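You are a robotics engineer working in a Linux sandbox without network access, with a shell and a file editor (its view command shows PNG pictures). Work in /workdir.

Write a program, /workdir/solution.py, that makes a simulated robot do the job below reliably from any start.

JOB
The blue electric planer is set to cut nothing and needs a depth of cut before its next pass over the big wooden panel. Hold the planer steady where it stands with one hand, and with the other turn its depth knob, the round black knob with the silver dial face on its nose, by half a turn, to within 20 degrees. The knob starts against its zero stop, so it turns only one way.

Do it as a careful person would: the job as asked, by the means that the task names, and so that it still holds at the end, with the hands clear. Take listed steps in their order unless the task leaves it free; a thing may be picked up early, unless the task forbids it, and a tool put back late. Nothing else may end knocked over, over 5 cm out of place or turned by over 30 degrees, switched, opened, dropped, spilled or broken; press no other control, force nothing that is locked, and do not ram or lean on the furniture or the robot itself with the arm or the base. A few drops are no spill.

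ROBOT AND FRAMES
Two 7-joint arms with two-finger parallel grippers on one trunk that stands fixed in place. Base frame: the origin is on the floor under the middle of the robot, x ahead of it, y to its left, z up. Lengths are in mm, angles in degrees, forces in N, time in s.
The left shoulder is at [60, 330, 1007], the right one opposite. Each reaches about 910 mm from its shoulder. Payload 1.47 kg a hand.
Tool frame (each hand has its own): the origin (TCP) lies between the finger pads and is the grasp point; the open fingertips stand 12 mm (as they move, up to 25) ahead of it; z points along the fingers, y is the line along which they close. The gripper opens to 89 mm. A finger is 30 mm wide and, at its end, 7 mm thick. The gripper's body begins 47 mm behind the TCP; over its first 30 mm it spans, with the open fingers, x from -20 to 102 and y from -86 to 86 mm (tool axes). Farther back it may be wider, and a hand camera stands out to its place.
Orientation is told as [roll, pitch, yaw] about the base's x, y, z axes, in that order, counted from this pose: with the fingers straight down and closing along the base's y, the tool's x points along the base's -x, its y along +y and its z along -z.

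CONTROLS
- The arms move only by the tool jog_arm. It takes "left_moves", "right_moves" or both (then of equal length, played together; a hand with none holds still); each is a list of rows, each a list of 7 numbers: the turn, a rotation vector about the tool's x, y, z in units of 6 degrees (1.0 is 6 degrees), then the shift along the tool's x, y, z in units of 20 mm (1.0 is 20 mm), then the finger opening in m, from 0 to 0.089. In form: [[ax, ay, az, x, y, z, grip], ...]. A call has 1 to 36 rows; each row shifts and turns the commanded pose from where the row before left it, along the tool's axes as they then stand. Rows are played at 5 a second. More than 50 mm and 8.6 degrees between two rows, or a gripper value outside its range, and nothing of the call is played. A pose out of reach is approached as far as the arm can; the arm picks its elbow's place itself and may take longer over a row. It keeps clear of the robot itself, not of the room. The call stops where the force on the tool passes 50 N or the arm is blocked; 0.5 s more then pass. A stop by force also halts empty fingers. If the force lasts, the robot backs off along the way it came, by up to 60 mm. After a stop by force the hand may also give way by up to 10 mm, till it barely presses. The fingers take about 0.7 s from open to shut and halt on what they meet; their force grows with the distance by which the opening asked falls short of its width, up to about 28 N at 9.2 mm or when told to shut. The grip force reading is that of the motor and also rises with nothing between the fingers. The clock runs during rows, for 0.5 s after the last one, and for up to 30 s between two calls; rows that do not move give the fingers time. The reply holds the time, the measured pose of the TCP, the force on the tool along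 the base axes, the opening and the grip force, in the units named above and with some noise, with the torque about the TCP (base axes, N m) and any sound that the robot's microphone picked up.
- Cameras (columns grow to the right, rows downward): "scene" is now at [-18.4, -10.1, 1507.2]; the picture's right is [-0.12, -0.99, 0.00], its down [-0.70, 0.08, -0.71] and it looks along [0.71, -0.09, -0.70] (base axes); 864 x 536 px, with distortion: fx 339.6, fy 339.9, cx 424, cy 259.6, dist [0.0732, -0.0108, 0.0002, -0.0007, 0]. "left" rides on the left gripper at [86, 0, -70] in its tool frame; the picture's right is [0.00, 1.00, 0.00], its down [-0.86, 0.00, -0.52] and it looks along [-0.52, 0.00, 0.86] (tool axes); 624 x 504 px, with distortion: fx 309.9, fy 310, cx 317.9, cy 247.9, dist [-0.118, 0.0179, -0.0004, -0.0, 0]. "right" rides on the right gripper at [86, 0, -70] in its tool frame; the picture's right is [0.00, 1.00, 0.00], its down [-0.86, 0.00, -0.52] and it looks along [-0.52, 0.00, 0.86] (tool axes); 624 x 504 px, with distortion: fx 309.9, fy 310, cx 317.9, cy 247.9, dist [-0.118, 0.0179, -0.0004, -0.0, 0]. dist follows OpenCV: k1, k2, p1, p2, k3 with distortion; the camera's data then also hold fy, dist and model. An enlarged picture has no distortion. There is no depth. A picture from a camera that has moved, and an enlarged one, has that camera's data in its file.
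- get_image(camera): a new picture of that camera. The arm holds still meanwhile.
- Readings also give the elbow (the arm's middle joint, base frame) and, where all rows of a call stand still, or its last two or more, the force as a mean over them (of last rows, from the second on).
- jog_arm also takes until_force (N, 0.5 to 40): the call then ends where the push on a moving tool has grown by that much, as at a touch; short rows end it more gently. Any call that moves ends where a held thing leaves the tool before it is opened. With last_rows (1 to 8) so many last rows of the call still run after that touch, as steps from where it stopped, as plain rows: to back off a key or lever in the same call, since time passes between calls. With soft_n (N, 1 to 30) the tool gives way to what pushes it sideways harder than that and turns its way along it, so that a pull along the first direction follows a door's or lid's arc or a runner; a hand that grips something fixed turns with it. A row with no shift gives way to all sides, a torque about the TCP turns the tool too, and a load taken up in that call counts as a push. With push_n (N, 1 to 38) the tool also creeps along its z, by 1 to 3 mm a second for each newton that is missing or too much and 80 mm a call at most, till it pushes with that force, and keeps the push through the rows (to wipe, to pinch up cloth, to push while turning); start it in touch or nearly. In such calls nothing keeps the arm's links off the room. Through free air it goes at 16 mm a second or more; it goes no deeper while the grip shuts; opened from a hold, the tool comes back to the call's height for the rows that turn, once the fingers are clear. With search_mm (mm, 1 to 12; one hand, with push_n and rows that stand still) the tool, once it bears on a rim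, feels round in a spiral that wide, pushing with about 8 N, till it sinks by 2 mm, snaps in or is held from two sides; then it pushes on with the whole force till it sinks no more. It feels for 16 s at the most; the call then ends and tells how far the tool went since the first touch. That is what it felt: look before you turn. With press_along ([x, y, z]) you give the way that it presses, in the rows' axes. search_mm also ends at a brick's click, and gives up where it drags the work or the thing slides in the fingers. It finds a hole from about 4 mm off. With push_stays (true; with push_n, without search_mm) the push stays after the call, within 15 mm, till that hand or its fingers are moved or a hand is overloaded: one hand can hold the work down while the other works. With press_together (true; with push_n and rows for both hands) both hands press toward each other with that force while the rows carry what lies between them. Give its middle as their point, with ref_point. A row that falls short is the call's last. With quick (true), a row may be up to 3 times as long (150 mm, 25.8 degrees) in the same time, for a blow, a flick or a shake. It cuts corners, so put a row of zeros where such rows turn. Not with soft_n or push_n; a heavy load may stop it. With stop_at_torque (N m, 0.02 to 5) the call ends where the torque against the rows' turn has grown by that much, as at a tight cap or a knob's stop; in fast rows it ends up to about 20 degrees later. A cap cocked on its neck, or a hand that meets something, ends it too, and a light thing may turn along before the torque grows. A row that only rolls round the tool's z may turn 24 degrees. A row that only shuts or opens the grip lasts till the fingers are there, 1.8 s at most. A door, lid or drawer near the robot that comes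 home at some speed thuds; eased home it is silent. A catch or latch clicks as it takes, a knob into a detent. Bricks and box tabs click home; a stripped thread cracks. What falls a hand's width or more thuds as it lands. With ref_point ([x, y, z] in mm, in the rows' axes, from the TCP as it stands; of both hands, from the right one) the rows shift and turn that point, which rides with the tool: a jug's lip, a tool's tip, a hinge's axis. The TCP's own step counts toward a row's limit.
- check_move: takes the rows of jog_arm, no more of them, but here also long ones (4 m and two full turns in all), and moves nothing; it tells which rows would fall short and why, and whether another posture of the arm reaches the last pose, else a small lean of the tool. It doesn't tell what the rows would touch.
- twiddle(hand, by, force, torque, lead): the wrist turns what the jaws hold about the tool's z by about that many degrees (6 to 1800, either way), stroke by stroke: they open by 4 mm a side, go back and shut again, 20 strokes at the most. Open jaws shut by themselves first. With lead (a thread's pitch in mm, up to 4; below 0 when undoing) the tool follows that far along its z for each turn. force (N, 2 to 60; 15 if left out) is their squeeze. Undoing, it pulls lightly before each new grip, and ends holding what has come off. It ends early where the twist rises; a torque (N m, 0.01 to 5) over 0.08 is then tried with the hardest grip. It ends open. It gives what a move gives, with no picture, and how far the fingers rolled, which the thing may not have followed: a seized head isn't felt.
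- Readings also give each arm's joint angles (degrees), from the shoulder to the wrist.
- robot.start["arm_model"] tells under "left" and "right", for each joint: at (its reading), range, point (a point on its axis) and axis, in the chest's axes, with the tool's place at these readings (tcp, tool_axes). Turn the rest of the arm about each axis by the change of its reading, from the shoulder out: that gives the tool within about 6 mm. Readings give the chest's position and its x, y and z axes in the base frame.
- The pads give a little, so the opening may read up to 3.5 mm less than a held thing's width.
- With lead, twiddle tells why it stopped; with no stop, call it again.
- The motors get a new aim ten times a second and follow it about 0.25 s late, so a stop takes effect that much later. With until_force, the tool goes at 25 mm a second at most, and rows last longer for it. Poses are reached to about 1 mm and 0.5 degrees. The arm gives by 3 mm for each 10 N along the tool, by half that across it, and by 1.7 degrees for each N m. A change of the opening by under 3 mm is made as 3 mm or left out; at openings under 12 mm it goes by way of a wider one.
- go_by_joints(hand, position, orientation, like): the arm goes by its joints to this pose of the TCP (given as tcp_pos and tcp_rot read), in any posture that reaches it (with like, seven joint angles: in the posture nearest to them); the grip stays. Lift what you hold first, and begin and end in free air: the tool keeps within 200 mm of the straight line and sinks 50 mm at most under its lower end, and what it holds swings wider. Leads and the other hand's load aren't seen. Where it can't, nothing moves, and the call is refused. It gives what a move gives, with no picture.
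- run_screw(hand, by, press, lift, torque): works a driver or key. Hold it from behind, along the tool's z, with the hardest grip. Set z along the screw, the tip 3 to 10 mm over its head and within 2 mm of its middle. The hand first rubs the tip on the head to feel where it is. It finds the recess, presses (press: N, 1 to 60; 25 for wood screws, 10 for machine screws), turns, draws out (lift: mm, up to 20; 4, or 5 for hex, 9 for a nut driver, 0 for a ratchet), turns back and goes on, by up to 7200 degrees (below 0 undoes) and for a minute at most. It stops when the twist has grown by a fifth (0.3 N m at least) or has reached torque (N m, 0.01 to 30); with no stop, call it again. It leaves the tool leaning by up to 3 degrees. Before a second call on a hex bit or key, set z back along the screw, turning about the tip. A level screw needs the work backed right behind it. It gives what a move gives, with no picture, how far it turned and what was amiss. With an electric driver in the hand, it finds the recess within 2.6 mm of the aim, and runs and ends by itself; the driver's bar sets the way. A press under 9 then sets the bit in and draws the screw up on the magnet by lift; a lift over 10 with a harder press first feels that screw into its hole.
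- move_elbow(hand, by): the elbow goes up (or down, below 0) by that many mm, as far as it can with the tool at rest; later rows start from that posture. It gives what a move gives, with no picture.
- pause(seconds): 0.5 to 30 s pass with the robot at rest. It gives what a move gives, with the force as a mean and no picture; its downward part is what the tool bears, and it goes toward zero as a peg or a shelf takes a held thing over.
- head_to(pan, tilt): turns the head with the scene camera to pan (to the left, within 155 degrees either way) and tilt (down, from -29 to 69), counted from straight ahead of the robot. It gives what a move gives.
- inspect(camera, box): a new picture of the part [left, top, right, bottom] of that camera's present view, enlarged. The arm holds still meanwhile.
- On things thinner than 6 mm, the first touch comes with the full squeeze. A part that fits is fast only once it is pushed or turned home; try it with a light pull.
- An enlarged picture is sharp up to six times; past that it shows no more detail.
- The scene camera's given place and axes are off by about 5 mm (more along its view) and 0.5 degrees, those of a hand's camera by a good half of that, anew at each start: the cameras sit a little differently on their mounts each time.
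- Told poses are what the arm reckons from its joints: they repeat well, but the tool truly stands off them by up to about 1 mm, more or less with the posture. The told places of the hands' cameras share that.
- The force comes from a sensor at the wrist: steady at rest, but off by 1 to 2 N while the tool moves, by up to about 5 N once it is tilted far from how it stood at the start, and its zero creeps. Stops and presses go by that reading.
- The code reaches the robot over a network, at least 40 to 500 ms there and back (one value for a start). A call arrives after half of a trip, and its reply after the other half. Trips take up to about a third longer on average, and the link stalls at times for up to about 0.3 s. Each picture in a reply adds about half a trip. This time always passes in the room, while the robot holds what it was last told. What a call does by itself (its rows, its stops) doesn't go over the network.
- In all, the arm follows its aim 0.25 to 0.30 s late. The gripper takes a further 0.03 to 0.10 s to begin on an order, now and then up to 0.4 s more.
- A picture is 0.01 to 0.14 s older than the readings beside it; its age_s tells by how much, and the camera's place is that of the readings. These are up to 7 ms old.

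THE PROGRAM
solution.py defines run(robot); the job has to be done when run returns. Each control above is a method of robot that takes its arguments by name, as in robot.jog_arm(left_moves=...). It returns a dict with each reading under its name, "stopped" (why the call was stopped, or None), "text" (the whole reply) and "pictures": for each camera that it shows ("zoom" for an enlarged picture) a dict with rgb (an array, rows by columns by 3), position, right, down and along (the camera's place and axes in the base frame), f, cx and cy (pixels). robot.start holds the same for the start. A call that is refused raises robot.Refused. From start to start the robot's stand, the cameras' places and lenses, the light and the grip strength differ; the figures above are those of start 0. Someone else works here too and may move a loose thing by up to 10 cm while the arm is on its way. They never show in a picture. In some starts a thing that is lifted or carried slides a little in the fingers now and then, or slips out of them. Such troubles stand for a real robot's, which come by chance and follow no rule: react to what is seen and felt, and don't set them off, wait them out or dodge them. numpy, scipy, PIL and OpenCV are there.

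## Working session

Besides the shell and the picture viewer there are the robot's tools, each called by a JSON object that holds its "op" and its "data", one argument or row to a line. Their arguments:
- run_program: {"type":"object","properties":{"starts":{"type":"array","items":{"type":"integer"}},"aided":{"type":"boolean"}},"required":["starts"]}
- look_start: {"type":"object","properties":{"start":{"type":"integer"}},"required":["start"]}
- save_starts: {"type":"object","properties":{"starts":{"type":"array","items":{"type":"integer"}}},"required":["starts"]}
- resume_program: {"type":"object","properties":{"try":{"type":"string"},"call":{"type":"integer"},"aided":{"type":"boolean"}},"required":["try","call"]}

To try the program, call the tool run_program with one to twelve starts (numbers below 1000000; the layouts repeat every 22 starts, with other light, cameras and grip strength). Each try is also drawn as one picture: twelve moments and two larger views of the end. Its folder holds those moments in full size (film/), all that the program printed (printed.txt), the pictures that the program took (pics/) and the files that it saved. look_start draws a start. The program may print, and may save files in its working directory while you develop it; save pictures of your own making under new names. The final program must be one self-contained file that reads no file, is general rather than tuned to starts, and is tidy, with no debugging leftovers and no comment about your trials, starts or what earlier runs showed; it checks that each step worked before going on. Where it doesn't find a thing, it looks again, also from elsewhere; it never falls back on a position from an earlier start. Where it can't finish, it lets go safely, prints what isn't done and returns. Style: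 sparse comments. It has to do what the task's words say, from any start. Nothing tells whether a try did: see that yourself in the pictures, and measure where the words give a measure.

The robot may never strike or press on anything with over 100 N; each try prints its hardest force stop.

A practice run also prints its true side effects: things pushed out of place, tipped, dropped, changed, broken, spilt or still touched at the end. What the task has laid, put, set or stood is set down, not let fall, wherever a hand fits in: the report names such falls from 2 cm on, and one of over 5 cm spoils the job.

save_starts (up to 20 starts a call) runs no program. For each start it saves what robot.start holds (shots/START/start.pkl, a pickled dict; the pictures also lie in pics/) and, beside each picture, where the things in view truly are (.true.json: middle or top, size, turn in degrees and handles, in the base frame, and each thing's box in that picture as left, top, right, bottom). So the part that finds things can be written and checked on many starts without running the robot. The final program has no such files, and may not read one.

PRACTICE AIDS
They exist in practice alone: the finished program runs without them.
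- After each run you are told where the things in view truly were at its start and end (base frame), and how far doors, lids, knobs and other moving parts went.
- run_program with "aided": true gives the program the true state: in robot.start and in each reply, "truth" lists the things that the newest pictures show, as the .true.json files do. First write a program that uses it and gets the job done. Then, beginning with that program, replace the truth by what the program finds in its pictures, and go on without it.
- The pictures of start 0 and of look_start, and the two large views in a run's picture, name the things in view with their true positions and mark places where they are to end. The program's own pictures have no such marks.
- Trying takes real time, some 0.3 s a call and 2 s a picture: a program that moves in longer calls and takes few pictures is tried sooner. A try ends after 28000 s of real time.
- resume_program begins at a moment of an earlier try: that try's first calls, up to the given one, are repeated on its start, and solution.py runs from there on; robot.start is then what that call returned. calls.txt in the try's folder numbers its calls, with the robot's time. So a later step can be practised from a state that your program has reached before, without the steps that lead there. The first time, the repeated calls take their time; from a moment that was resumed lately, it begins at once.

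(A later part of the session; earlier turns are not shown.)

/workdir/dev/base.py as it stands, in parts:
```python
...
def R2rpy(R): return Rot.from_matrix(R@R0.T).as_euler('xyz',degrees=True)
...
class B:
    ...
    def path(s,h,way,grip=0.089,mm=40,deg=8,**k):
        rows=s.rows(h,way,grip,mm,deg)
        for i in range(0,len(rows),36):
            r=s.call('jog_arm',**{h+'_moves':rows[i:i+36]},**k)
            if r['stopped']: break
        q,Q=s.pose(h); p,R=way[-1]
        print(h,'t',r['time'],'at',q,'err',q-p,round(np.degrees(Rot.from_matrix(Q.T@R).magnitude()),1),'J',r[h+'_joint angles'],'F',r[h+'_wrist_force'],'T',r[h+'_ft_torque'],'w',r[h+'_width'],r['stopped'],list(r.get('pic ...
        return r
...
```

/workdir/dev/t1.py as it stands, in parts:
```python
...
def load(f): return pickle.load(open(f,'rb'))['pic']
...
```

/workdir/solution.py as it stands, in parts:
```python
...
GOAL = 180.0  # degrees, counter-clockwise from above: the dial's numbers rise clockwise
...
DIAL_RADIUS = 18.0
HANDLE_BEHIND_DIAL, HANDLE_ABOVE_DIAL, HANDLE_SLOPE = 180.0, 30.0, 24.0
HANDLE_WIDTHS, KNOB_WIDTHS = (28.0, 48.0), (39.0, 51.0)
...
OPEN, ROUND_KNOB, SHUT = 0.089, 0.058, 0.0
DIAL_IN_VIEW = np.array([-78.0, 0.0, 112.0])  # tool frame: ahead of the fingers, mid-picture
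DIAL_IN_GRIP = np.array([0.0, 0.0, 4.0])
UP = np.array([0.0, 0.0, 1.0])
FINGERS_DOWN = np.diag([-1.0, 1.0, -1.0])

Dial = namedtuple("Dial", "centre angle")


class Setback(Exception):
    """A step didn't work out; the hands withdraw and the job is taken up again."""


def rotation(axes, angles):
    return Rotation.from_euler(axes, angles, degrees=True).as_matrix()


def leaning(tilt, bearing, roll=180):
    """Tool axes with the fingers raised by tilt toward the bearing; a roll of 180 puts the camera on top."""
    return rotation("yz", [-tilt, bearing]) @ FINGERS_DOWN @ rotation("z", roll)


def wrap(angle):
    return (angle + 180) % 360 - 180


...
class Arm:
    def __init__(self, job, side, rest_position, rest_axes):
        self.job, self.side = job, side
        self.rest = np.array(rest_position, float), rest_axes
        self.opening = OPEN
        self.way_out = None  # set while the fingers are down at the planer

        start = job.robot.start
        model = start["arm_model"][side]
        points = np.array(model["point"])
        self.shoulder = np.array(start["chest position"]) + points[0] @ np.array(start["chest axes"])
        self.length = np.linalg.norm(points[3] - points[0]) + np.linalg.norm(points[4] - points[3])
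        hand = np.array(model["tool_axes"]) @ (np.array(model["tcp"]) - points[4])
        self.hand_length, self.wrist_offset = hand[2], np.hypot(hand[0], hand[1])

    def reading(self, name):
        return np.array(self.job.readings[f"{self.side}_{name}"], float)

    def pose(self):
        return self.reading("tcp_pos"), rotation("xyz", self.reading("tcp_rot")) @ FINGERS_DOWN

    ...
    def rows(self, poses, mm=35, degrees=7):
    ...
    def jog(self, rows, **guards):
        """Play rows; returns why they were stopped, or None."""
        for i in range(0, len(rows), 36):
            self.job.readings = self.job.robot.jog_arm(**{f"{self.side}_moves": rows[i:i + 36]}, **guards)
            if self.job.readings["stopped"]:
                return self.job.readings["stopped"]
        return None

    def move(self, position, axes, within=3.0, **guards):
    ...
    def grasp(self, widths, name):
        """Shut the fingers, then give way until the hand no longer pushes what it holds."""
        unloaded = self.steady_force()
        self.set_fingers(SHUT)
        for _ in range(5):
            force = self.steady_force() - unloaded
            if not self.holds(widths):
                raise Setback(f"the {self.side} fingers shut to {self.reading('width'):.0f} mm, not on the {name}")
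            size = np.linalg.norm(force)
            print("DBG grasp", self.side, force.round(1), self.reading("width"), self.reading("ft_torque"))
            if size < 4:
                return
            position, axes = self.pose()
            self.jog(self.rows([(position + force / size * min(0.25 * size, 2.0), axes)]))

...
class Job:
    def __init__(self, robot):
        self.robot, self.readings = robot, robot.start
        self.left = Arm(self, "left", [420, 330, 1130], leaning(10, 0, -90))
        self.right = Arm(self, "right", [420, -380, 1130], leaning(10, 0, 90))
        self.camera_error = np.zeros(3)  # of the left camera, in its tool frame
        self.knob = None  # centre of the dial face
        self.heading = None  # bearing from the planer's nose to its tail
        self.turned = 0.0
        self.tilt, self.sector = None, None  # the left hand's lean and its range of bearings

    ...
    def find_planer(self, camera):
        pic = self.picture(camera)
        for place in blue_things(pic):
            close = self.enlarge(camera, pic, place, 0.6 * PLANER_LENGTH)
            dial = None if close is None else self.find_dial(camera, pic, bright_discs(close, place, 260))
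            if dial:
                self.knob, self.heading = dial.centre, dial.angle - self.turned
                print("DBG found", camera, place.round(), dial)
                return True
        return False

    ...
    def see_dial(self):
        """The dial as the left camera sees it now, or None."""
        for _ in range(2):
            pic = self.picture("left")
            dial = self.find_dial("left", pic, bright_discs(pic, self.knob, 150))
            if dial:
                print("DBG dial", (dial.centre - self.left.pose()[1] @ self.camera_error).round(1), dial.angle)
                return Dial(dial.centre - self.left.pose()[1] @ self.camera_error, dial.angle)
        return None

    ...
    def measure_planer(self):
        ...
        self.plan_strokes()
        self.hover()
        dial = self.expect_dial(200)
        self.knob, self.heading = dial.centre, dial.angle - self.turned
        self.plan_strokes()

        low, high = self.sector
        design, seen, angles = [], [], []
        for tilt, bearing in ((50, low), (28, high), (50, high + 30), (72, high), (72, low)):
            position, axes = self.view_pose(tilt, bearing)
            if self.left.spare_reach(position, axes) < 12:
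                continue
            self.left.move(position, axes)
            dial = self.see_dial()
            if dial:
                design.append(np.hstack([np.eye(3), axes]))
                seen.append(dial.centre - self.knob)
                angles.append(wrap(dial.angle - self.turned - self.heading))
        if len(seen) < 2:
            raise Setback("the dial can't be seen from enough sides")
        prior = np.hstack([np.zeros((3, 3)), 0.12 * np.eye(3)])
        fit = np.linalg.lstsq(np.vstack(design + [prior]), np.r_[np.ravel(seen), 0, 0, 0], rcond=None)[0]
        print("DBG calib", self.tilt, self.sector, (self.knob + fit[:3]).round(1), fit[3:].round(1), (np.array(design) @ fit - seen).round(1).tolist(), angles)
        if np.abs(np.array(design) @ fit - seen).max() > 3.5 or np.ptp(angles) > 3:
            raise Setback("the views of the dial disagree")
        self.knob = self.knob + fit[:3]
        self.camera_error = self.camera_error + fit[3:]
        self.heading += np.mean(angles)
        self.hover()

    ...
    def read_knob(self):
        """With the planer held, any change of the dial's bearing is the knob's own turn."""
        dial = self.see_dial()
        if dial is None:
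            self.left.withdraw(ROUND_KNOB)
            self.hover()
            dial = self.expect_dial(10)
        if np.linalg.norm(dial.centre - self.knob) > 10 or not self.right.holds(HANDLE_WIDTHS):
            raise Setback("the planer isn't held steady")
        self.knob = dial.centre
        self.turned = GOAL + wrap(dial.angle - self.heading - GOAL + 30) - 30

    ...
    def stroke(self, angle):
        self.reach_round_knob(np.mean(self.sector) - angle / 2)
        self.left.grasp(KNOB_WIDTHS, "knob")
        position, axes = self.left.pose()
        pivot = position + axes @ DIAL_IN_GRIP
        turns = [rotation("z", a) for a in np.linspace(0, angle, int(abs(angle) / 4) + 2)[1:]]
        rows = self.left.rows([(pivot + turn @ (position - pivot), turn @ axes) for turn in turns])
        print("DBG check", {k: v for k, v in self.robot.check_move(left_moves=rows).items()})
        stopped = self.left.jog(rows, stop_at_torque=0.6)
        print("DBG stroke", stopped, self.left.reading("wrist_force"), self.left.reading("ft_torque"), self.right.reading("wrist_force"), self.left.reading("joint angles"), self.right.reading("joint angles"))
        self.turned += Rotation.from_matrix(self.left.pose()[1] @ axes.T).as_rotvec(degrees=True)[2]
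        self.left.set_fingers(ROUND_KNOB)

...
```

{"op": "run_program", "data": {
  "starts": [0,2,12]
}}

```text
start 0: the program ran to its end; ended at 144 s after 88 calls; force stops 0; side effects: none; picture: runs/006_start0/film.png
truly, at the start (base frame, mm): electric planer middle [798.0, 4.0, 849.0], turned -90.0 degrees; planer depth knob middle [779.0, 133.0, 854.0], turned to 0.0 degrees (shut 0.0, open 300.0)
truly, at the end (base frame, mm): electric planer middle [797.0, 3.0, 849.0], turned -91.0 degrees; planer depth knob middle [781.0, 133.0, 854.0], turned to 180.7 degrees (shut 0.0, open 300.0)
truly, parts that move: planer depth knob turns from 0 (shut) to 300 (open) degrees: 0 at the start, 0 to 180.7 on the way, 180.7 at the end; planer lock-on button slides from 0 (shut) to 4 (open) mm: -0 at the start, -0 to -0 on the way, -0 at the end; planer trigger slides from 0 (shut) to 7 (open) mm: -0 at the start, -0 to -0 on the way, -0 at the end; planer front shoe slides from 0 (shut) to 2 (open) mm: 0 at the start, 0 to 1.2 on the way, 1.2 at the end; planer drum turns from 0 (shut) to 360 (open) degrees: -0.1 at the start, -0.1 to -0.1 on the way, -0.1 at the end
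DBG found scene [738.  22. 839.] Dial(centre=array([778.40611519, 137.02798936, 878.34293099]), angle=270.0)
DBG dial [776.  136.1 875.3] 270.0
DBG dial [777.3 137.1 874.7] 270.0
DBG dial [775.8 133.8 876.5] 270.0
DBG dial [775.2 132.5 875.3] 270.0
DBG dial [774.3 134.7 873. ] 270.0
DBG dial [777.1 137.4 872.9] 270.0
DBG calib 45 (np.float64(-80.0), np.float64(-30.0)) [778.9 133.2 872.7] [-0.9  1.  -4.5] [[-0.1, 0.0, 0.2], [0.1, 0.1, -0.2], [-0.3, -0.2, -0.4], [0.2, -0.0, 0.2], [0.1, 0.1, 0.3]] [0.0, 0.0, 0.0, 0.0, 0.0]
DBG dial [778.9 133.2 872.8] 270.0
DBG dial [778.8 133.2 872.9] 270.0
DBG dial [778.8 133.3 872.9] 270.0
DBG grasp right [ 2.9  0.9 -0.2] 37.6 [-0.11  0.63  0.01]
DBG dial [779.  133.1 872.9] 270.0
DBG dial [779.6 132.8 873. ] 270.0
DBG grasp left [-0.4 -0.1 -0.1] 44.5 [-0.07 -0.13 -0.06]
DBG check {'stopped': None, 'text': 'every row is in reach', 'every row is in reach': '', 'pictures': {}}
DBG stroke None [1.  0.2 1. ] [-0.01  0.22  0.01] [1.5 0.4 0.1] [ 54.2  56.2 -57.1  88.6 102.1  42.4 -80. ] [ 24.5  49.3 -10.2  65.1  33.5  44.  -85.7]
DBG dial [779.9 133.1 873. ] 315.5
DBG grasp left [ 0.1 -0.3  0.3] 44.8 [-0.08  0.13 -0.01]
DBG check {'stopped': None, 'text': 'every row is in reach', 'every row is in reach': '', 'pictures': {}}
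DBG stroke None [1.8 0.4 0.2] [-0.21  0.18 -0.07] [0.7 0.3 0.1] [ 54.1  56.5 -57.4  88.2 101.3  42.9 -78.8] [ 24.5  49.3 -10.2  65.1  33.5  44.  -85.7]
DBG dial [780.2 133.  872.8] 0.0
DBG grasp left [-0.4 -0.1  0. ] 44.5 [-0.11 -0.12 -0.07]
DBG check {'stopped': None, 'text': 'every row is in reach', 'every row is in reach': '', 'pictures': {}}
DBG stroke None [2.1 0.4 0.6] [-0.39  0.35 -0.05] [0.7 1.  0. ] [ 53.8  56.  -56.6  88.3 101.3  42.1 -79.2] [ 24.5  49.3 -10.2  65.1  33.5  44.  -85.6]
DBG dial [780.5 133.2 873. ] 46.0
DBG grasp left [-0.3 -0.1 -0.1] 44.8 [-0.12  0.03 -0.01]
DBG check {'stopped': None, 'text': 'every row is in reach', 'every row is in reach': '', 'pictures': {}}
DBG stroke None [ 2.4 -0.6  0.2] [-0.16  0.17 -0.01] [0.4 0.9 0.4] [ 53.5  56.2 -56.8  88.1 101.6  43.  -80.1] [ 24.5  49.3 -10.2  65.   33.5  44.  -85.5]
DBG dial [780.9 132.9 873. ] 90.0
DBG dial [780.3 133.5 873. ] 90.0
Done: the depth knob is turned by 180 degrees and the hands are clear.

start 2: the program ran to its end; ended at 125 s after 86 calls; force stops 0; side effects: none; picture: runs/006_start2/film.png
truly, at the start (base frame, mm): electric planer middle [798.0, -96.0, 849.0], turned -90.0 degrees; planer depth knob middle [779.0, 33.0, 854.0], turned to 0.0 degrees (shut 0.0, open 300.0)
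truly, at the end (base frame, mm): electric planer middle [798.0, -97.0, 849.0], turned -91.0 degrees; planer depth knob middle [782.0, 33.0, 854.0], turned to 181.4 degrees (shut 0.0, open 300.0)
truly, parts that move: planer depth knob turns from 0 (shut) to 300 (open) degrees: 0 at the start, 0 to 181.4 on the way, 181.4 at the end; planer lock-on button slides from 0 (shut) to 4 (open) mm: -0 at the start, -0 to -0 on the way, -0 at the end; planer trigger slides from 0 (shut) to 7 (open) mm: -0 at the start, -0 to -0 on the way, -0 at the end; planer front shoe slides from 0 (shut) to 2 (open) mm: 0 at the start, 0 to 1.2 on the way, 1.2 at the end; planer drum turns from 0 (shut) to 360 (open) degrees: -0.1 at the start, -0.1 to -0.1 on the way, -0.1 at the end
DBG found scene [725. -77. 845.] Dial(centre=array([779.19964152,  31.27920844, 876.86918092]), angle=270.0)
DBG dial [781.4  37.7 866. ] 270.0
DBG dial [783.   36.1 865.6] 270.0
DBG dial [778.7  37.5 865.5] 270.0
DBG dial [782.7  35.7 865.8] 270.0
DBG dial [783.7  33.2 865.9] 270.0
DBG calib 45 (np.float64(-80.0), np.float64(-30.0)) [780.   34.  872.5] [-6.  -3.3  3.4] [[0.0, -0.3, 0.1], [0.1, -0.2, 0.2], [0.1, 0.4, -0.1], [-0.2, 0.1, -0.2]] [0.0, 0.0, 0.0, 0.0]
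DBG dial [780.   34.1 873. ] 270.0
DBG dial [780.   34.1 873. ] 270.0
DBG dial [780.   34.1 873. ] 270.0
DBG grasp right [2.9 0.5 0. ] 37.6 [-0.03  0.64  0.17]
DBG dial [780.  34. 873.] 270.0
DBG dial [780.   33.5 873.3] 269.5
DBG grasp left [-1.3  2.3  0. ] 44.5 [ 0.06  0.03 -0.01]
DBG check {'stopped': None, 'text': 'every row is in reach', 'every row is in reach': '', 'pictures': {}}
DBG stroke None [2.3 0.8 0.3] [-0.33  0.1   0.03] [-0.4 -0.4  0.3] [-13.8  58.7  46.1  80.7 -67.6  16.4  27.9] [  26.8   45.9  -25.3   73.    50.1   49.  -102.3]
DBG dial [780.8  33.1 873. ] 315.0
DBG grasp left [-0.3  0.2  0.1] 44.8 [ 0.02 -0.02 -0.03]
DBG check {'stopped': None, 'text': 'every row is in reach', 'every row is in reach': '', 'pictures': {}}
DBG stroke None [1.2 0.5 0.7] [-0.38  0.19 -0.05] [ 0.5 -0.2  0.4] [-14.2  59.4  47.1  80.3 -68.3  17.3  28.1] [  26.7   45.9  -25.3   73.    50.1   49.  -102.1]
DBG dial [781.5  33.  873.1] 0.0
DBG grasp left [-0.5  0.   0.2] 44.5 [-0.05  0.03 -0.06]
DBG check {'stopped': None, 'text': 'every row is in reach', 'every row is in reach': '', 'pictures': {}}
DBG stroke None [0.4 0.2 0.3] [-0.42  0.13  0.01] [1.8 0.1 0.4] [-14.   59.3  46.8  80.2 -68.1  17.   27.8] [  26.7   45.9  -25.2   73.    50.1   49.  -102.1]
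DBG dial [781.6  33.2 873. ] 46.0
DBG grasp left [ 0.3 -0.3  0.2] 44.8 [ 0.01  0.03 -0.04]
DBG check {'stopped': None, 'text': 'every row is in reach', 'every row is in reach': '', 'pictures': {}}
DBG stroke None [0.3 0.5 0.6] [0.01 0.12 0.03] [1.8 0.1 0.3] [-13.7  59.   45.6  80.6 -66.4  15.3  26.5] [  26.7   45.9  -25.2   73.    50.1   49.  -101.9]
DBG dial [782.4  32.9 873.3] 90.5
DBG dial [782.6  33.9 873.1] 90.5
Done: the depth knob is turned by 180 degrees and the hands are clear.

start 12: the program ran to its end; ended at 19 s after 18 calls; force stops 0; side effects: none; picture: runs/006_start12/film.png
truly, at the start (base frame, mm): electric planer middle [798.0, -96.0, 849.0], turned -90.0 degrees; planer depth knob middle [779.0, 33.0, 854.0], turned to 0.0 degrees (shut 0.0, open 300.0)
truly, at the end (base frame, mm): electric planer middle [798.0, -96.0, 849.0], turned -90.0 degrees; planer depth knob middle [779.0, 33.0, 854.0], turned to 0.0 degrees (shut 0.0, open 300.0)
truly, parts that move: planer depth knob turns from 0 (shut) to 300 (open) degrees: 0 at the start, 0 to 0 on the way, 0 at the end
Setback: the right hand fell short by 26 mm and 10 degrees.
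Setback: the right hand fell short by 26 mm and 10 degrees.
Setback: the right hand fell short by 26 mm and 10 degrees.
Setback: the right hand fell short by 26 mm and 10 degrees.
Setback: the right hand fell short by 26 mm and 10 degrees.
The hands may not be clear: the right hand fell short by 26 mm and 10 degrees.
Not done: the depth knob is turned by about 0 of 180 degrees.
```

```bash
cd /workdir; python3 -c "
import pickle
for i in range(26):
    s=pickle.load(open(f'shots/{i}/start.pkl','rb')); print(i,s['left_joint angles'],s['right_joint angles'],s['left_tcp_rot'],s['right_tcp_rot'])
"; cat runs/006_start12/calls.txt | head -5
```

```text
0 [74.6, -33.4, -31.3, 116.4, -16.6, 92.9, -133.1] [48.7, -14.6, -10.2, 104.9, -2.6, 89.5, -141.2] [0.0, 0.0, 0.0] [0.0, 0.0, 0.0]
1 [69.2, -27.6, -27.6, 111.0, -12.4, 93.8, -136.5] [68.7, -31.7, -27.5, 115.3, -14.0, 93.3, -136.0] [0.0, 0.0, 0.0] [0.1, 0.1, -0.1]
2 [68.9, -31.6, -27.0, 110.8, -14.0, 97.7, -136.5] [61.6, -20.0, -21.8, 100.7, -7.4, 97.9, -140.0] [0.0, -0.1, 0.0] [0.0, 0.0, 0.0]
3 [85.0, -29.2, -45.0, 98.5, -20.6, 102.3, -140.7] [70.6, -25.3, -27.8, 98.5, -11.8, 103.8, -137.7] [0.0, 0.0, 0.0] [0.1, 0.0, -0.1]
4 [67.6, -28.6, -25.8, 101.7, -12.4, 104.1, -138.3] [52.8, -17.4, -14.9, 100.8, -4.5, 96.1, -141.9] [0.0, -0.1, 0.2] [0.0, 0.0, 0.0]
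5 [68.5, -36.2, -26.0, 110.3, -15.4, 102.6, -136.5] [55.0, -16.7, -16.3, 99.7, -4.7, 96.4, -141.2] [0.0, 0.0, 0.0] [0.0, 0.0, 0.0]
6 [52.7, -19.4, -15.0, 110.4, -5.0, 88.5, -141.3] [62.3, -18.7, -22.4, 96.5, -7.2, 100.8, -140.2] [0.1, 0.0, 0.0] [-0.1, 0.0, -0.1]
7 [62.1, -26.1, -22.7, 107.0, -9.9, 97.4, -139.8] [69.3, -33.5, -27.0, 111.3, -14.7, 98.7, -136.3] [0.1, 0.1, -0.1] [0.1, -0.2, 0.2]
8 [54.8, -26.8, -18.1, 103.0, -8.3, 102.5, -143.3] [61.1, -24.1, -21.8, 105.8, -8.8, 96.7, -140.0] [0.0, -0.1, 0.0] [0.0, 0.0, 0.0]
9 [65.8, -19.9, -24.8, 94.6, -8.5, 103.4, -139.6] [53.4, -13.2, -15.7, 87.3, -3.7, 105.4, -143.0] [0.1, 0.0, 0.1] [0.0, 0.0, 0.1]
10 [67.0, -26.2, -25.3, 94.8, -11.5, 108.9, -139.8] [60.4, -22.0, -21.2, 111.6, -7.8, 89.1, -139.3] [0.1, 0.0, 0.0] [0.0, 0.0, 0.1]
11 [55.1, -30.6, -19.0, 116.7, -9.6, 92.6, -141.9] [61.8, -26.1, -22.7, 113.0, -9.8, 91.3, -139.1] [0.1, 0.0, 0.0] [0.0, -0.1, 0.0]
12 [62.9, -23.5, -22.9, 104.1, -9.0, 97.7, -139.7] [-30.7, -14.4, -10.9, 106.2, -2.7, 88.0, 138.8] [0.1, 0.1, -0.2] [0.0, 0.0, 0.0]
13 [56.1, -17.3, -18.2, 91.2, -5.5, 105.1, -142.8] [69.7, -28.1, -27.6, 107.9, -12.7, 97.4, -136.6] [0.0, 0.0, 0.0] [0.0, 0.0, -0.1]
14 [67.7, -25.9, -26.3, 107.3, -11.2, 96.1, -137.5] [46.6, -11.6, -9.5, 88.5, -1.9, 102.9, -143.1] [0.0, 0.0, 0.0] [0.0, 0.0, 0.0]
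15 [54.2, -27.4, -17.7, 111.7, -8.1, 94.5, -142.4] [44.9, -11.5, -7.3, 92.5, -1.5, 98.9, -142.4] [0.0, 0.0, -0.1] [0.0, 0.0, 0.0]
16 [51.1, -23.8, -15.1, 107.3, -6.1, 95.7, -143.4] [66.0, -26.8, -24.8, 97.1, -11.4, 107.1, -139.7] [0.0, 0.0, 0.0] [0.1, -0.1, -0.1]
17 [46.1, -17.4, -11.6, 89.7, -3.7, 107.4, -146.1] [61.6, -30.8, -23.0, 114.8, -11.6, 93.9, -139.2] [0.1, 0.0, 0.0] [0.0, 0.0, 0.0]
18 [76.7, -28.5, -32.2, 109.6, -14.7, 94.9, -133.6] [61.4, -24.7, -22.2, 108.9, -9.1, 94.2, -139.6] [0.0, 0.1, -0.1] [0.0, 0.0, 0.0]
19 [59.1, -28.4, -20.9, 107.0, -10.0, 99.7, -141.2] [65.6, -22.9, -24.7, 98.5, -9.5, 102.3, -139.4] [0.0, 0.0, -0.1] [0.0, 0.0, 0.0]
20 [58.2, -14.1, -19.3, 88.8, -4.8, 104.4, -141.7] [61.3, -26.2, -22.3, 108.9, -9.7, 95.5, -139.7] [0.0, -0.1, 0.0] [0.0, 0.0, -0.1]
21 [53.0, -20.2, -16.6, 92.7, -5.9, 106.6, -144.4] [60.6, -18.6, -21.3, 93.9, -6.8, 103.4, -141.3] [0.0, 0.0, -0.1] [0.0, 0.0, 0.0]
22 [58.1, -33.2, -20.3, 106.9, -11.3, 104.3, -142.0] [61.2, -15.6, -21.8, 89.1, -5.9, 105.4, -141.4] [-0.1, -0.1, 0.0] [0.0, 0.0, 0.0]
23 [68.7, -30.9, -26.8, 108.8, -13.5, 99.1, -136.8] [61.9, -17.8, -22.2, 92.4, -6.8, 104.0, -141.0] [0.0, 0.0, 0.1] [0.0, 0.0, 0.0]
24 [53.8, -25.5, -17.3, 108.2, -7.3, 96.3, -142.7] [67.1, -30.9, -25.8, 108.6, -13.1, 99.5, -137.6] [0.0, 0.1, 0.0] [0.0, 0.0, 0.0]
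25 [61.7, -26.4, -22.3, 103.0, -10.0, 101.6, -140.5] [61.7, -16.3, -22.4, 88.0, -6.4, 107.0, -141.7] [0.1, 0.0, 0.0] [0.0, 0.0, 0.0]
1 3.1 s jog_arm
2 4.0 s jog_arm
3 4.9 s jog_arm
4 5.8 s jog_arm
5 6.7 s jog_arm
```

View /workdir/runs/006_start12/film.png

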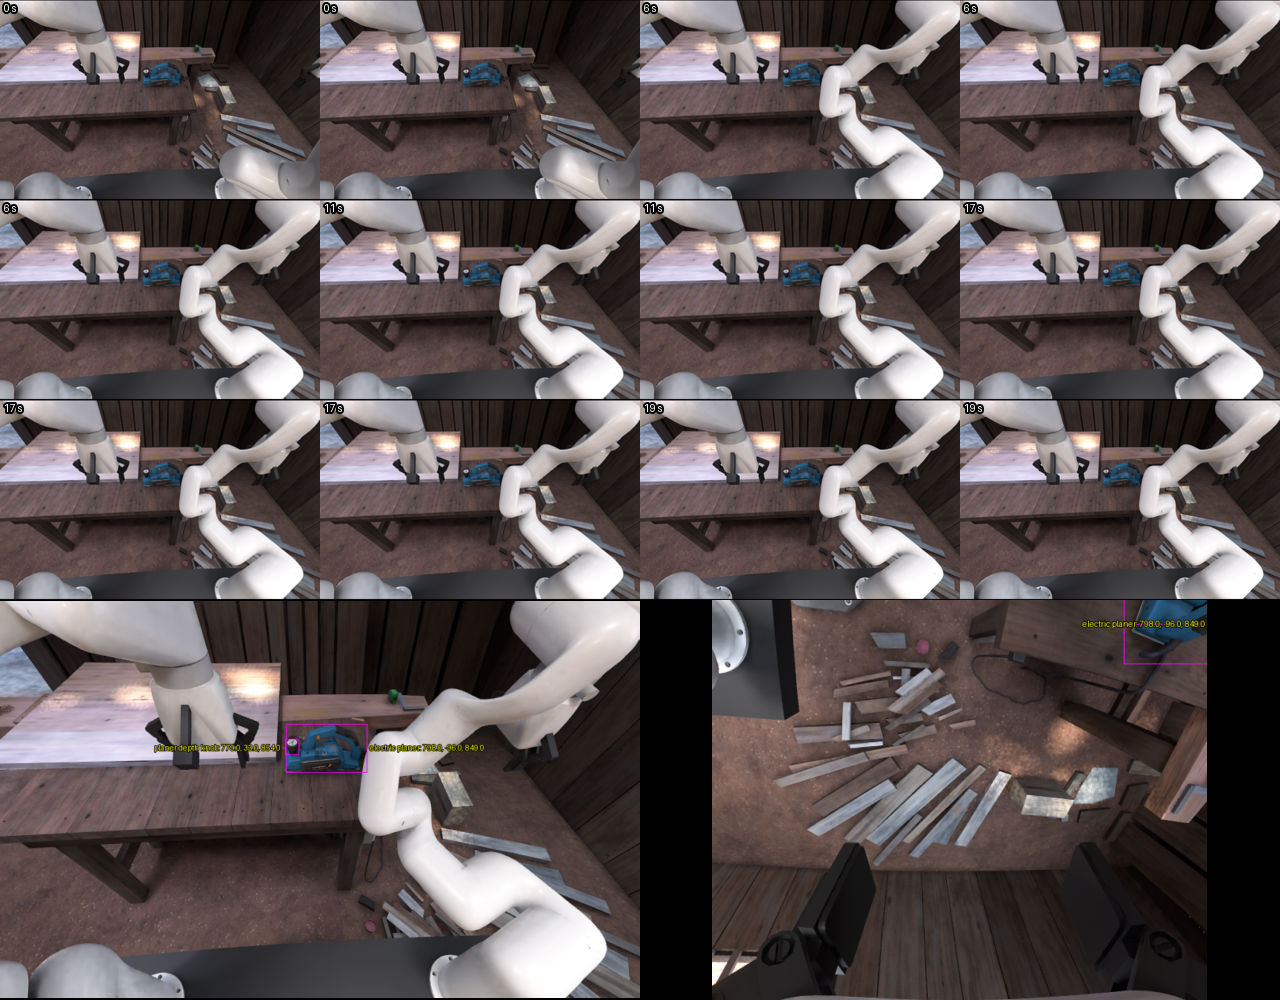

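View /workdir/runs/006_start2/film.png

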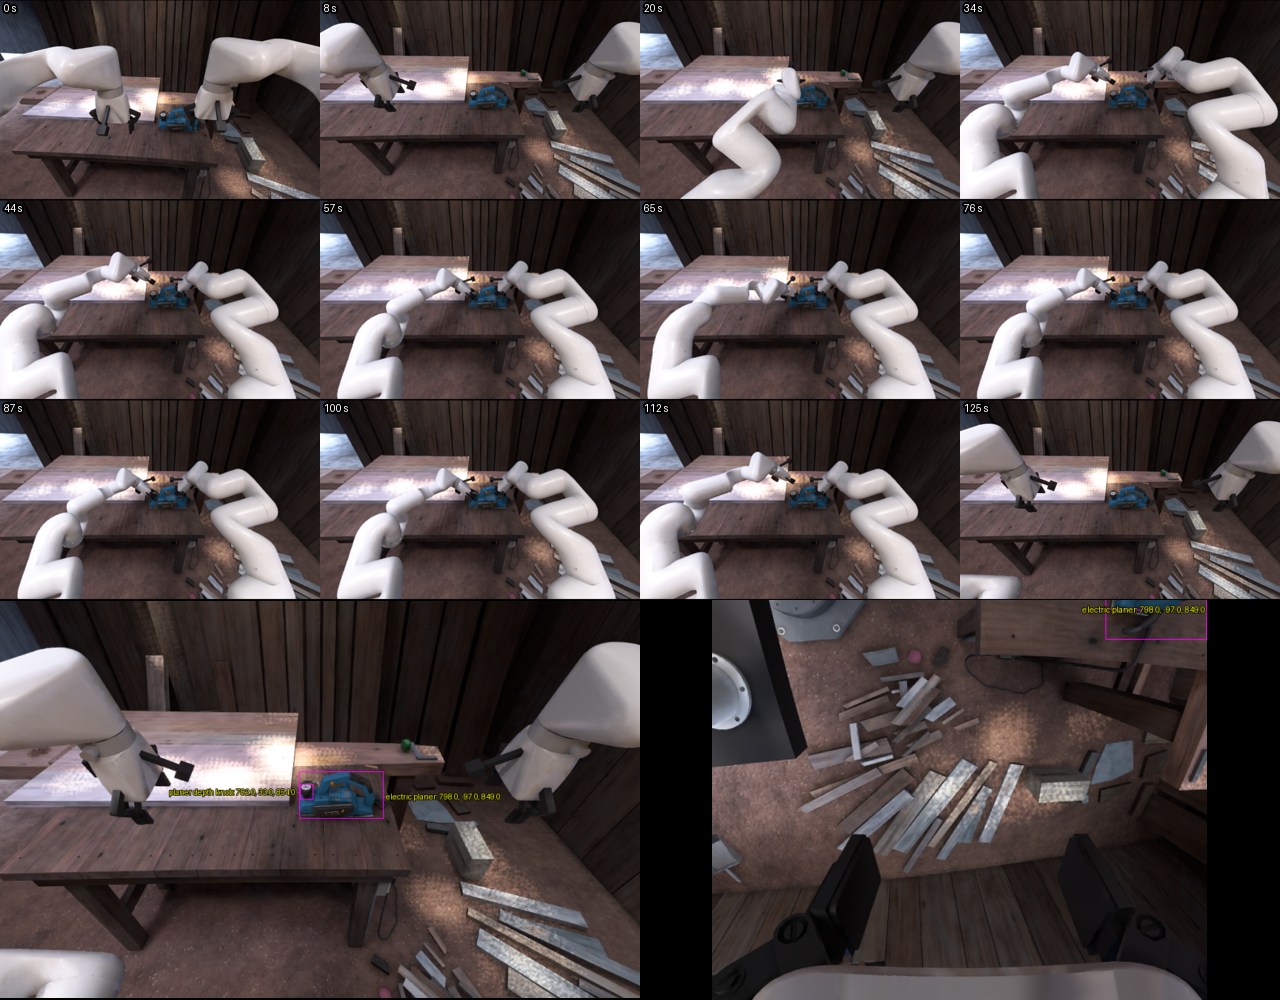

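```bash
cd /workdir; python3 - <<'E'
s=open('solution.py').read()
def rep(a,b):
    global s
    assert s.count(a)==1,a
    s=s.replace(a,b)
rep("180.0, 30.0, 24.0","180.0, 33.0, 24.0")
rep("DIAL_IN_GRIP = np.array([0.0, 0.0, 4.0])","DIAL_IN_GRIP = np.array([-1.0, 0.0, 5.0])")
rep('''FINGERS_DOWN = np.diag([-1.0, 1.0, -1.0])
''','''FINGERS_DOWN = np.diag([-1.0, 1.0, -1.0])

# Out of the head camera's way, with each wrist wound so that it has room for the turns to come.
REST = {
    "left": dict(position=[420, 330, 1130], orientation=[10, 0, 90], like=[39, -35, -26, 120, -17, 82, -73]),
    "right": dict(position=[420, -380, 1130], orientation=[-10, 0, -90], like=[30, -34, -26, 120, -16, 82, -83]),
}
''')
rep('''    def __init__(self, job, side, rest_position, rest_axes):
        self.job, self.side = job, side
        self.rest = np.array(rest_position, float), rest_axes
''','''    def __init__(self, job, side):
        self.job, self.side = job, side
''')
rep('''        self.opening = OPEN
        self.move(*self.rest, within=10)
''','''        rest = REST[self.side]
        goal = np.array(rest["position"], float)
        self.opening = OPEN
        position, axes = self.pose()
        if position[0] > goal[0] + 100:  # a move by joints may dip, so leave the bench on a straight line
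            self.jog(self.rows([(goal, axes)]))
        try:
            self.job.readings = self.job.robot.go_by_joints(hand=self.side, **rest)
        except self.job.robot.Refused:
            print("DBG refused")
            self.move(goal, rotation("xyz", rest["orientation"]) @ FINGERS_DOWN, within=10)
        print("DBG park", self.side, self.job.readings["time"], self.reading("joint angles"))
        if np.linalg.norm(self.pose()[0] - goal) > 20:
            raise Setback(f"the {self.side} hand didn't get to its resting place")
''')
rep('''        self.left = Arm(self, "left", [420, 330, 1130], leaning(10, 0, -90))
        self.right = Arm(self, "right", [420, -380, 1130], leaning(10, 0, 90))
''','''        self.left, self.right = Arm(self, "left"), Arm(self, "right")
''')
rep("((50, low), (28, high), (50, high + 30), (72, high), (72, low))","((80, low), (50, low), (35, high), (20, high), (42, high + 25))")
rep("GOAL + wrap(dial.angle - self.heading - GOAL + 30) - 30","(dial.angle - self.heading + 30) % 360 - 30")
rep('''        print("DBG check", {k: v for k, v in self.robot.check_move(left_moves=rows).items()})
''','')
rep('''                print("DBG dial", (dial.centre - self.left.pose()[1] @ self.camera_error).round(1), dial.angle)
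''','')
rep('''print("DBG stroke", stopped, self.left.reading("wrist_force"), self.left.reading("ft_torque"), self.right.reading("wrist_force"), self.left.reading("joint angles"), self.right.reading("joint angles"))''',
'''print("DBG stroke", round(self.turned, 1), self.knob.round(1), stopped, self.left.reading("wrist_force"), self.left.reading("joint angles").round(), self.left.reading("elbow").round())''')
rep('''            print("DBG grasp", self.side, force.round(1), self.reading("width"), self.reading("ft_torque"))
''','''            if self.side == "right" or size >= 4: print("DBG grasp", self.side, force.round(1), self.reading("width"), self.reading("ft_torque"), self.reading("joint angles").round())
''')
rep('''print("DBG calib", self.tilt, self.sector, (self.knob + fit[:3]).round(1), fit[3:].round(1), (np.array(design) @ fit - seen).round(1).tolist(), angles)''',
'''print("DBG calib", self.tilt, np.array(self.sector), (self.knob + fit[:3]).round(1), fit[3:].round(1), len(seen), np.abs(np.array(design) @ fit - seen).max().round(1), angles)''')
rep('''print("DBG found", camera, place.round(), dial)''','''print("DBG found", camera, dial.centre.round(1), dial.angle)''')
open('solution.py','w').write(s)
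E
python3 -c "
import solution as s, sys; sys.path.insert(0,'dev'); import base
print(base.R2rpy(s.leaning(10,0,-90)),base.R2rpy(s.leaning(10,0,90)))"
```

```text
[-10.   0.  90.] [ 10.   0. -90.]
```

{"op": "run_program", "data": {
  "starts": [12,1,3,4,5,6]
}}

```text
start 12: the program ran to its end; ended at 138 s after 83 calls; force stops 0; side effects: none; picture: runs/007_start12/film.png
truly, at the start (base frame, mm): electric planer middle [798.0, -96.0, 849.0], turned -90.0 degrees; planer depth knob middle [779.0, 33.0, 854.0], turned to 0.0 degrees (shut 0.0, open 300.0)
truly, at the end (base frame, mm): electric planer middle [798.0, -98.0, 849.0], turned -90.0 degrees; planer depth knob middle [780.0, 32.0, 854.0], turned to 180.0 degrees (shut 0.0, open 300.0)
truly, parts that move: planer depth knob turns from 0 (shut) to 300 (open) degrees: 0 at the start, 0 to 180 on the way, 180 at the end; planer lock-on button slides from 0 (shut) to 4 (open) mm: -0 at the start, -0 to -0 on the way, -0 at the end; planer trigger slides from 0 (shut) to 7 (open) mm: -0 at the start, -0 to -0 on the way, -0 at the end; planer front shoe slides from 0 (shut) to 2 (open) mm: 0 at the start, 0 to 1.2 on the way, 1.2 at the end; planer drum turns from 0 (shut) to 360 (open) degrees: -0.1 at the start, -0.1 to -0.1 on the way, -0.1 at the end; socket switch turns from -9 (shut) to 9 (open) degrees: 9 at the start, 9 to 9 on the way, 9 at the end
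DBG park right 5.3 [ 31.3 -14.9 -31.9 101.5  -7.7 101.1 -89.8]
DBG park left 7.3 [ 38.1 -15.5 -31.5 102.   -6.7 101.2 -82.3]
DBG found scene [778.8  42.5 864. ] 270.5
DBG calib 45 [-80. -30.] [779.   32.9 872.8] [ 2.   0.3 -2.5] 4 0.4 [0.0, 0.0, 0.0, 0.0]
DBG grasp right [-1.   0.1 -0.2] 37.6 [0.08 0.34 0.1 ] [  24.   44.  -21.   74.   47.   47. -102.]
DBG stroke 0.0 [778.7  32.8 872.6] None [ 1.5 -2.4  0.4] [ 43.  50. -27.  80.  76.  20. -65.] [ 261.  174. 1162.]
DBG stroke 46.0 [779.   32.1 872.1] None [-0.6 -0.1  0.9] [ 43.  49. -26.  80.  75.  20. -64.] [ 261.  175. 1162.]
DBG stroke 90.5 [778.8  32.1 872.1] None [ 0.6 -1.3  0.5] [ 43.  50. -27.  80.  75.  20. -65.] [ 262.  175. 1161.]
DBG stroke 136.0 [779.4  32.1 872.3] None [ 1.  -0.8  0.5] [ 42.  49. -25.  80.  74.  20. -65.] [ 263.  178. 1163.]
DBG park right 132.6 [ 31.7 -14.9 -32.3 101.3  -7.7 101.3 -89.9]
DBG park left 137.9 [ 40.4 -15.8 -33.2 101.9  -7.3 101.4 -82. ]
Done: the depth knob is turned by 180 degrees and the hands are clear.

start 1: the program ran to its end; ended at 159 s after 83 calls; force stops 0; side effects: none; picture: runs/007_start1/film.png
truly, at the start (base frame, mm): electric planer middle [748.0, -96.0, 849.0], turned -90.0 degrees; planer depth knob middle [729.0, 33.0, 854.0], turned to 0.0 degrees (shut 0.0, open 300.0); planer lock-on button middle [711.0, -60.0, 905.0], slid to -0.0 (shut 0.0, open 4.0)
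truly, at the end (base frame, mm): electric planer middle [748.0, -97.0, 849.0], turned -89.0 degrees; planer depth knob middle [729.0, 32.0, 854.0], turned to 178.8 degrees (shut 0.0, open 300.0)
truly, parts that move: planer depth knob turns from 0 (shut) to 300 (open) degrees: 0 at the start, 0 to 178.8 on the way, 178.8 at the end; planer lock-on button slides from 0 (shut) to 4 (open) mm: -0 at the start, -0 to -0 on the way, -0 at the end; planer trigger slides from 0 (shut) to 7 (open) mm: -0 at the start, -0 to -0 on the way, -0 at the end; planer front shoe slides from 0 (shut) to 2 (open) mm: 0 at the start, 0 to 1.2 on the way, 1.2 at the end; planer drum turns from 0 (shut) to 360 (open) degrees: -0.1 at the start, -0.1 to -0.1 on the way, -0.1 at the end
DBG park right 2.1 [ 31.6 -14.7 -32.2 101.2  -7.8 101.4 -90. ]
DBG park left 4.2 [ 40.5 -15.8 -33.5 101.9  -7.2 101.3 -82. ]
DBG found scene [731.5  30.4 872.8] 269.0
DBG calib 45 [-80. -30.] [729.5  32.  872.5] [ 1.4 -0.9  3.9] 4 0.1 [0.0, 0.0, 0.0, 0.0]
DBG grasp right [-3.1 -0.5  0.4] 37.6 [-0.11  0.44 -0.05] [  29.   34.  -22.   90.   48.   42. -106.]
DBG stroke 0.0 [729.2  31.6 872.3] None [-0.1  0.2  1.6] [ 46.  41. -24.  93.  80.  15. -72.] [ 234.  180. 1197.]
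DBG stroke 45.5 [729.3  31.2 872.5] None [0.6 0.6 0.3] [ 45.  41. -22.  93.  80.  14. -72.] [ 235.  182. 1197.]
DBG stroke 90.5 [729.5  30.8 872.2] None [1.9 0.  0.1] [ 45.  41. -23.  92.  80.  14. -73.] [ 235.  182. 1197.]
DBG stroke 135.5 [729.4  30.9 872.3] None [0.6 2.3 0.4] [ 46.  41. -23.  93.  81.  14. -73.] [ 234.  181. 1197.]
DBG park right 151.4 [ 31.2 -14.7 -31.8 101.3  -7.8 101.3 -90.1]
DBG park left 158.8 [ 40.4 -15.7 -33.3 101.7  -7.1 101.6 -81.9]
Done: the depth knob is turned by 180 degrees and the hands are clear.

start 3: the program ran to its end; ended at 128 s after 84 calls; force stops 0; side effects: none; picture: runs/007_start3/film.png
truly, at the start (base frame, mm): electric planer middle [798.0, -46.0, 849.0], turned -90.0 degrees; planer depth knob middle [779.0, 83.0, 854.0], turned to 0.0 degrees (shut 0.0, open 300.0)
truly, at the end (base frame, mm): electric planer middle [798.0, -47.0, 849.0], turned -90.0 degrees; planer depth knob middle [780.0, 82.0, 854.0], turned to 180.8 degrees (shut 0.0, open 300.0)
truly, parts that move: planer depth knob turns from 0 (shut) to 300 (open) degrees: 0 at the start, 0 to 180.8 on the way, 180.8 at the end; planer lock-on button slides from 0 (shut) to 4 (open) mm: -0 at the start, -0 to -0 on the way, -0 at the end; planer trigger slides from 0 (shut) to 7 (open) mm: -0 at the start, -0 to -0 on the way, -0 at the end; planer front shoe slides from 0 (shut) to 2 (open) mm: 0 at the start, 0 to 1.2 on the way, 1.2 at the end; planer drum turns from 0 (shut) to 360 (open) degrees: -0.1 at the start, -0.1 to -0.1 on the way, -0.1 at the end
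DBG park right 1.9 [ 31.6 -14.8 -32.2 101.3  -7.8 101.3 -89.7]
DBG park left 3.9 [ 41.2 -15.9 -34.  101.9  -7.2 101.4 -81.5]
DBG found scene [777.1  86.7 871.7] 270.0
DBG calib 45 [-80. -30.] [779.1  82.6 873.1] [-2.6  3.   0.7] 4 0.2 [0.0, 0.0, 0.0, 0.0]
DBG grasp right [ 1.4  0.1 -0.4] 37.4 [-0.02  0.24 -0.09] [ 27.  46. -19.  71.  44.  45. -95.]
DBG stroke 0.0 [779.2  82.  873.3] None [0.6 1.9 1. ] [ 40.  46. -27.  85.  80.  23. -73.] [ 262.  191. 1176.]
DBG stroke 45.5 [779.6  82.4 873.5] None [ 1.6 -0.4  0.3] [ 41.  46. -28.  85.  80.  22. -73.] [ 261.  190. 1176.]
DBG stroke 90.5 [779.6  82.1 873.6] None [-0.8  0.5  3.1] [ 40.  46. -26.  85.  80.  22. -74.] [ 263.  193. 1177.]
DBG stroke 136.5 [780.2  82.2 873.3] None [ 1.1 -0.7  0.1] [ 40.  46. -27.  84.  80.  24. -74.] [ 263.  193. 1175.]
DBG park right 121.7 [ 31.4 -14.8 -31.9 101.3  -7.9 101.3 -90. ]
DBG park left 128.2 [ 40.1 -15.7 -33.1 101.9  -6.9 101.4 -82. ]
Done: the depth knob is turned by 180 degrees and the hands are clear.

start 4: the program ran to its end; ended at 138 s after 88 calls; force stops 0; side effects: none; picture: runs/007_start4/film.png
truly, at the start (base frame, mm): electric planer middle [748.0, -46.0, 849.0], turned -90.0 degrees; planer depth knob middle [729.0, 83.0, 854.0], turned to 0.0 degrees (shut 0.0, open 300.0); planer lock-on button middle [711.0, -10.0, 905.0], slid to -0.0 (shut 0.0, open 4.0)
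truly, at the end (base frame, mm): electric planer middle [749.0, -47.0, 849.0], turned -90.0 degrees; planer depth knob middle [730.0, 82.0, 854.0], turned to 179.3 degrees (shut 0.0, open 300.0)
truly, parts that move: planer depth knob turns from 0 (shut) to 300 (open) degrees: 0 at the start, 0 to 179.4 on the way, 179.3 at the end; planer lock-on button slides from 0 (shut) to 4 (open) mm: -0 at the start, -0 to -0 on the way, -0 at the end; planer trigger slides from 0 (shut) to 7 (open) mm: -0 at the start, -0 to -0 on the way, -0 at the end; planer front shoe slides from 0 (shut) to 2 (open) mm: 0 at the start, 0 to 1.2 on the way, 1.2 at the end; planer drum turns from 0 (shut) to 360 (open) degrees: -0.1 at the start, -0.1 to -0.1 on the way, -0.1 at the end
DBG park right 2.0 [ 30.6 -14.7 -31.3 101.3  -7.6 101.4 -90. ]
DBG park left 4.0 [ 42.3 -16.  -35.  101.7  -7.5 101.6 -81.6]
DBG found scene [721.9  82.7 886.8] 270.0
DBG calib 45 [-80. -30.] [729.9  83.4 872.6] [ 5.6  0.9 -4.9] 5 0.7 [0.0, 0.0, 0.0, 0.0, 0.0]
DBG grasp right [-2.3 -0.6  0.4] 38.1 [-0.02  0.43  0.01] [ 31.  36. -19.  88.  45.  39. -99.]
DBG stroke 0.0 [729.3  83.2 872.6] None [ 2.1 -2.8  0.3] [ 44.  38. -25.  97.  88.  18. -83.] [ 233.  197. 1210.]
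DBG stroke 45.5 [729.1  83.3 872.8] None [ 2.1 -0.4  1.1] [ 43.  38. -25.  97.  86.  17. -82.] [ 233.  198. 1210.]
DBG stroke 90.0 [729.3  82.9 872.7] None [0.1 1.  0.8] [ 44.  38. -26.  97.  85.  18. -80.] [ 233.  196. 1209.]
DBG stroke 135.0 [729.6  83.  872.7] None [-0.2  0.   1.4] [ 44.  38. -26.  97.  86.  18. -81.] [ 233.  197. 1209.]
DBG park right 131.1 [ 31.  -14.7 -31.7 101.2  -7.5 101.3 -89.8]
DBG park left 137.5 [ 40.3 -15.9 -33.3 102.   -7.2 101.3 -82. ]
Done: the depth knob is turned by 180 degrees and the hands are clear.

start 5: the program ran to its end; ended at 129 s after 84 calls; force stops 0; side effects: none; picture: runs/007_start5/film.png
truly, at the start (base frame, mm): electric planer middle [798.0, 4.0, 849.0], turned -90.0 degrees; planer depth knob middle [779.0, 133.0, 854.0], turned to 0.0 degrees (shut 0.0, open 300.0)
truly, at the end (base frame, mm): electric planer middle [798.0, 2.0, 849.0], turned -89.0 degrees; planer depth knob middle [779.0, 132.0, 854.0], turned to 178.9 degrees (shut 0.0, open 300.0)
truly, parts that move: planer depth knob turns from 0 (shut) to 300 (open) degrees: 0 at the start, 0 to 178.9 on the way, 178.9 at the end; planer lock-on button slides from 0 (shut) to 4 (open) mm: -0 at the start, -0 to -0 on the way, -0 at the end; planer trigger slides from 0 (shut) to 7 (open) mm: -0 at the start, -0 to -0 on the way, -0 at the end; planer front shoe slides from 0 (shut) to 2 (open) mm: 0 at the start, 0 to 1.2 on the way, 1.2 at the end; planer drum turns from 0 (shut) to 360 (open) degrees: -0.1 at the start, -0.1 to -0.1 on the way, -0.1 at the end
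DBG park right 1.9 [ 29.  -14.5 -30.1 101.4  -7.3 101.1 -90.6]
DBG park left 3.8 [ 41.2 -15.9 -34.  101.9  -7.4 101.3 -81.6]
DBG found scene [776.3 134.1 868.3] 269.5
DBG calib 45 [-80. -30.] [779.3 132.5 872.8] [-1.1  2.   0.2] 4 0.3 [0.0, 0.0, 0.0, 0.0]
DBG grasp right [-2.4 -0.5 -0.1] 37.6 [-0.12  0.3  -0.06] [ 30.  50. -19.  66.  42.  45. -90.]
DBG stroke 0.0 [778.6 131.9 872.6] None [1.5 0.3 0.4] [ 38.  44. -29.  88.  85.  26. -81.] [ 263.  205. 1186.]
DBG stroke 46.0 [778.1 131.2 872.6] None [-0.7  2.6  0.3] [ 38.  44. -30.  88.  84.  26. -80.] [ 263.  205. 1186.]
DBG stroke 90.0 [777.8 130.7 872.7] None [1.6 1.7 0.3] [ 38.  44. -30.  88.  85.  26. -80.] [ 262.  204. 1186.]
DBG stroke 135.0 [777.5 131.1 872.7] None [1.3 0.7 0.4] [ 38.  44. -29.  88.  83.  26. -80.] [ 263.  206. 1186.]
DBG park right 124.0 [ 31.7 -15.  -32.2 101.5  -7.9 101.2 -89.9]
DBG park left 128.9 [ 41.  -15.9 -33.7 101.8  -7.3 101.4 -82. ]
Done: the depth knob is turned by 180 degrees and the hands are clear.

start 6: the program ran to its end; ended at 145 s after 83 calls; force stops 0; side effects: none; picture: runs/007_start6/film.png
truly, at the start (base frame, mm): electric planer middle [748.0, -96.0, 849.0], turned -90.0 degrees; planer depth knob middle [729.0, 33.0, 854.0], turned to 0.0 degrees (shut 0.0, open 300.0); planer lock-on button middle [711.0, -60.0, 905.0], slid to -0.0 (shut 0.0, open 4.0)
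truly, at the end (base frame, mm): electric planer middle [747.0, -97.0, 849.0], turned -89.0 degrees; planer depth knob middle [728.0, 32.0, 854.0], turned to 178.4 degrees (shut 0.0, open 300.0)
truly, parts that move: planer depth knob turns from 0 (shut) to 300 (open) degrees: 0 at the start, 0 to 178.4 on the way, 178.4 at the end; planer lock-on button slides from 0 (shut) to 4 (open) mm: -0 at the start, -0 to -0 on the way, -0 at the end; planer trigger slides from 0 (shut) to 7 (open) mm: -0 at the start, -0 to -0 on the way, -0 at the end; planer front shoe slides from 0 (shut) to 2 (open) mm: 0 at the start, 0 to 1.2 on the way, 1.2 at the end; planer drum turns from 0 (shut) to 360 (open) degrees: -0.1 at the start, -0.1 to -0.1 on the way, -0.1 at the end
DBG park right 2.1 [ 31.9 -14.9 -32.5 101.4  -7.8 101.2 -89.9]
DBG park left 4.3 [ 39.7 -15.8 -32.7 102.   -7.1 101.2 -82. ]
DBG found scene [724.   37.1 883.8] 270.0
DBG calib 45 [-80. -30.] [729.2  32.8 872.3] [ 4.4 -0.1 -2.4] 4 0.2 [0.0, 0.0, 0.0, 0.0]
DBG grasp right [-0.5 -0.1  0.3] 38.0 [-0.03  0.31 -0.09] [  29.   34.  -22.   91.   48.   41. -106.]
DBG stroke 0.0 [729.2  32.7 872. ] None [ 1.7 -1.5  0.1] [ 46.  41. -23.  93.  82.  14. -75.] [ 234.  181. 1197.]
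DBG stroke 45.5 [728.   32.4 872. ] None [-0.5  0.   0. ] [ 46.  41. -23.  93.  80.  14. -72.] [ 233.  181. 1198.]
DBG stroke 90.0 [727.7  32.4 872.2] None [ 3.3 -1.2  0. ] [ 46.  41. -23.  93.  81.  14. -73.] [ 233.  181. 1198.]
DBG stroke 135.0 [726.6  32.1 872.2] None [ 2.3 -1.3  0.3] [ 46.  41. -24.  93.  81.  14. -74.] [ 232.  180. 1198.]
DBG park right 139.2 [ 31.2 -15.  -31.7 101.5  -7.9 101.2 -89.8]
DBG park left 144.6 [ 40.9 -16.  -33.5 102.1  -7.4 101.2 -81.7]
Done: the depth knob is turned by 179 degrees and the hands are clear.
```

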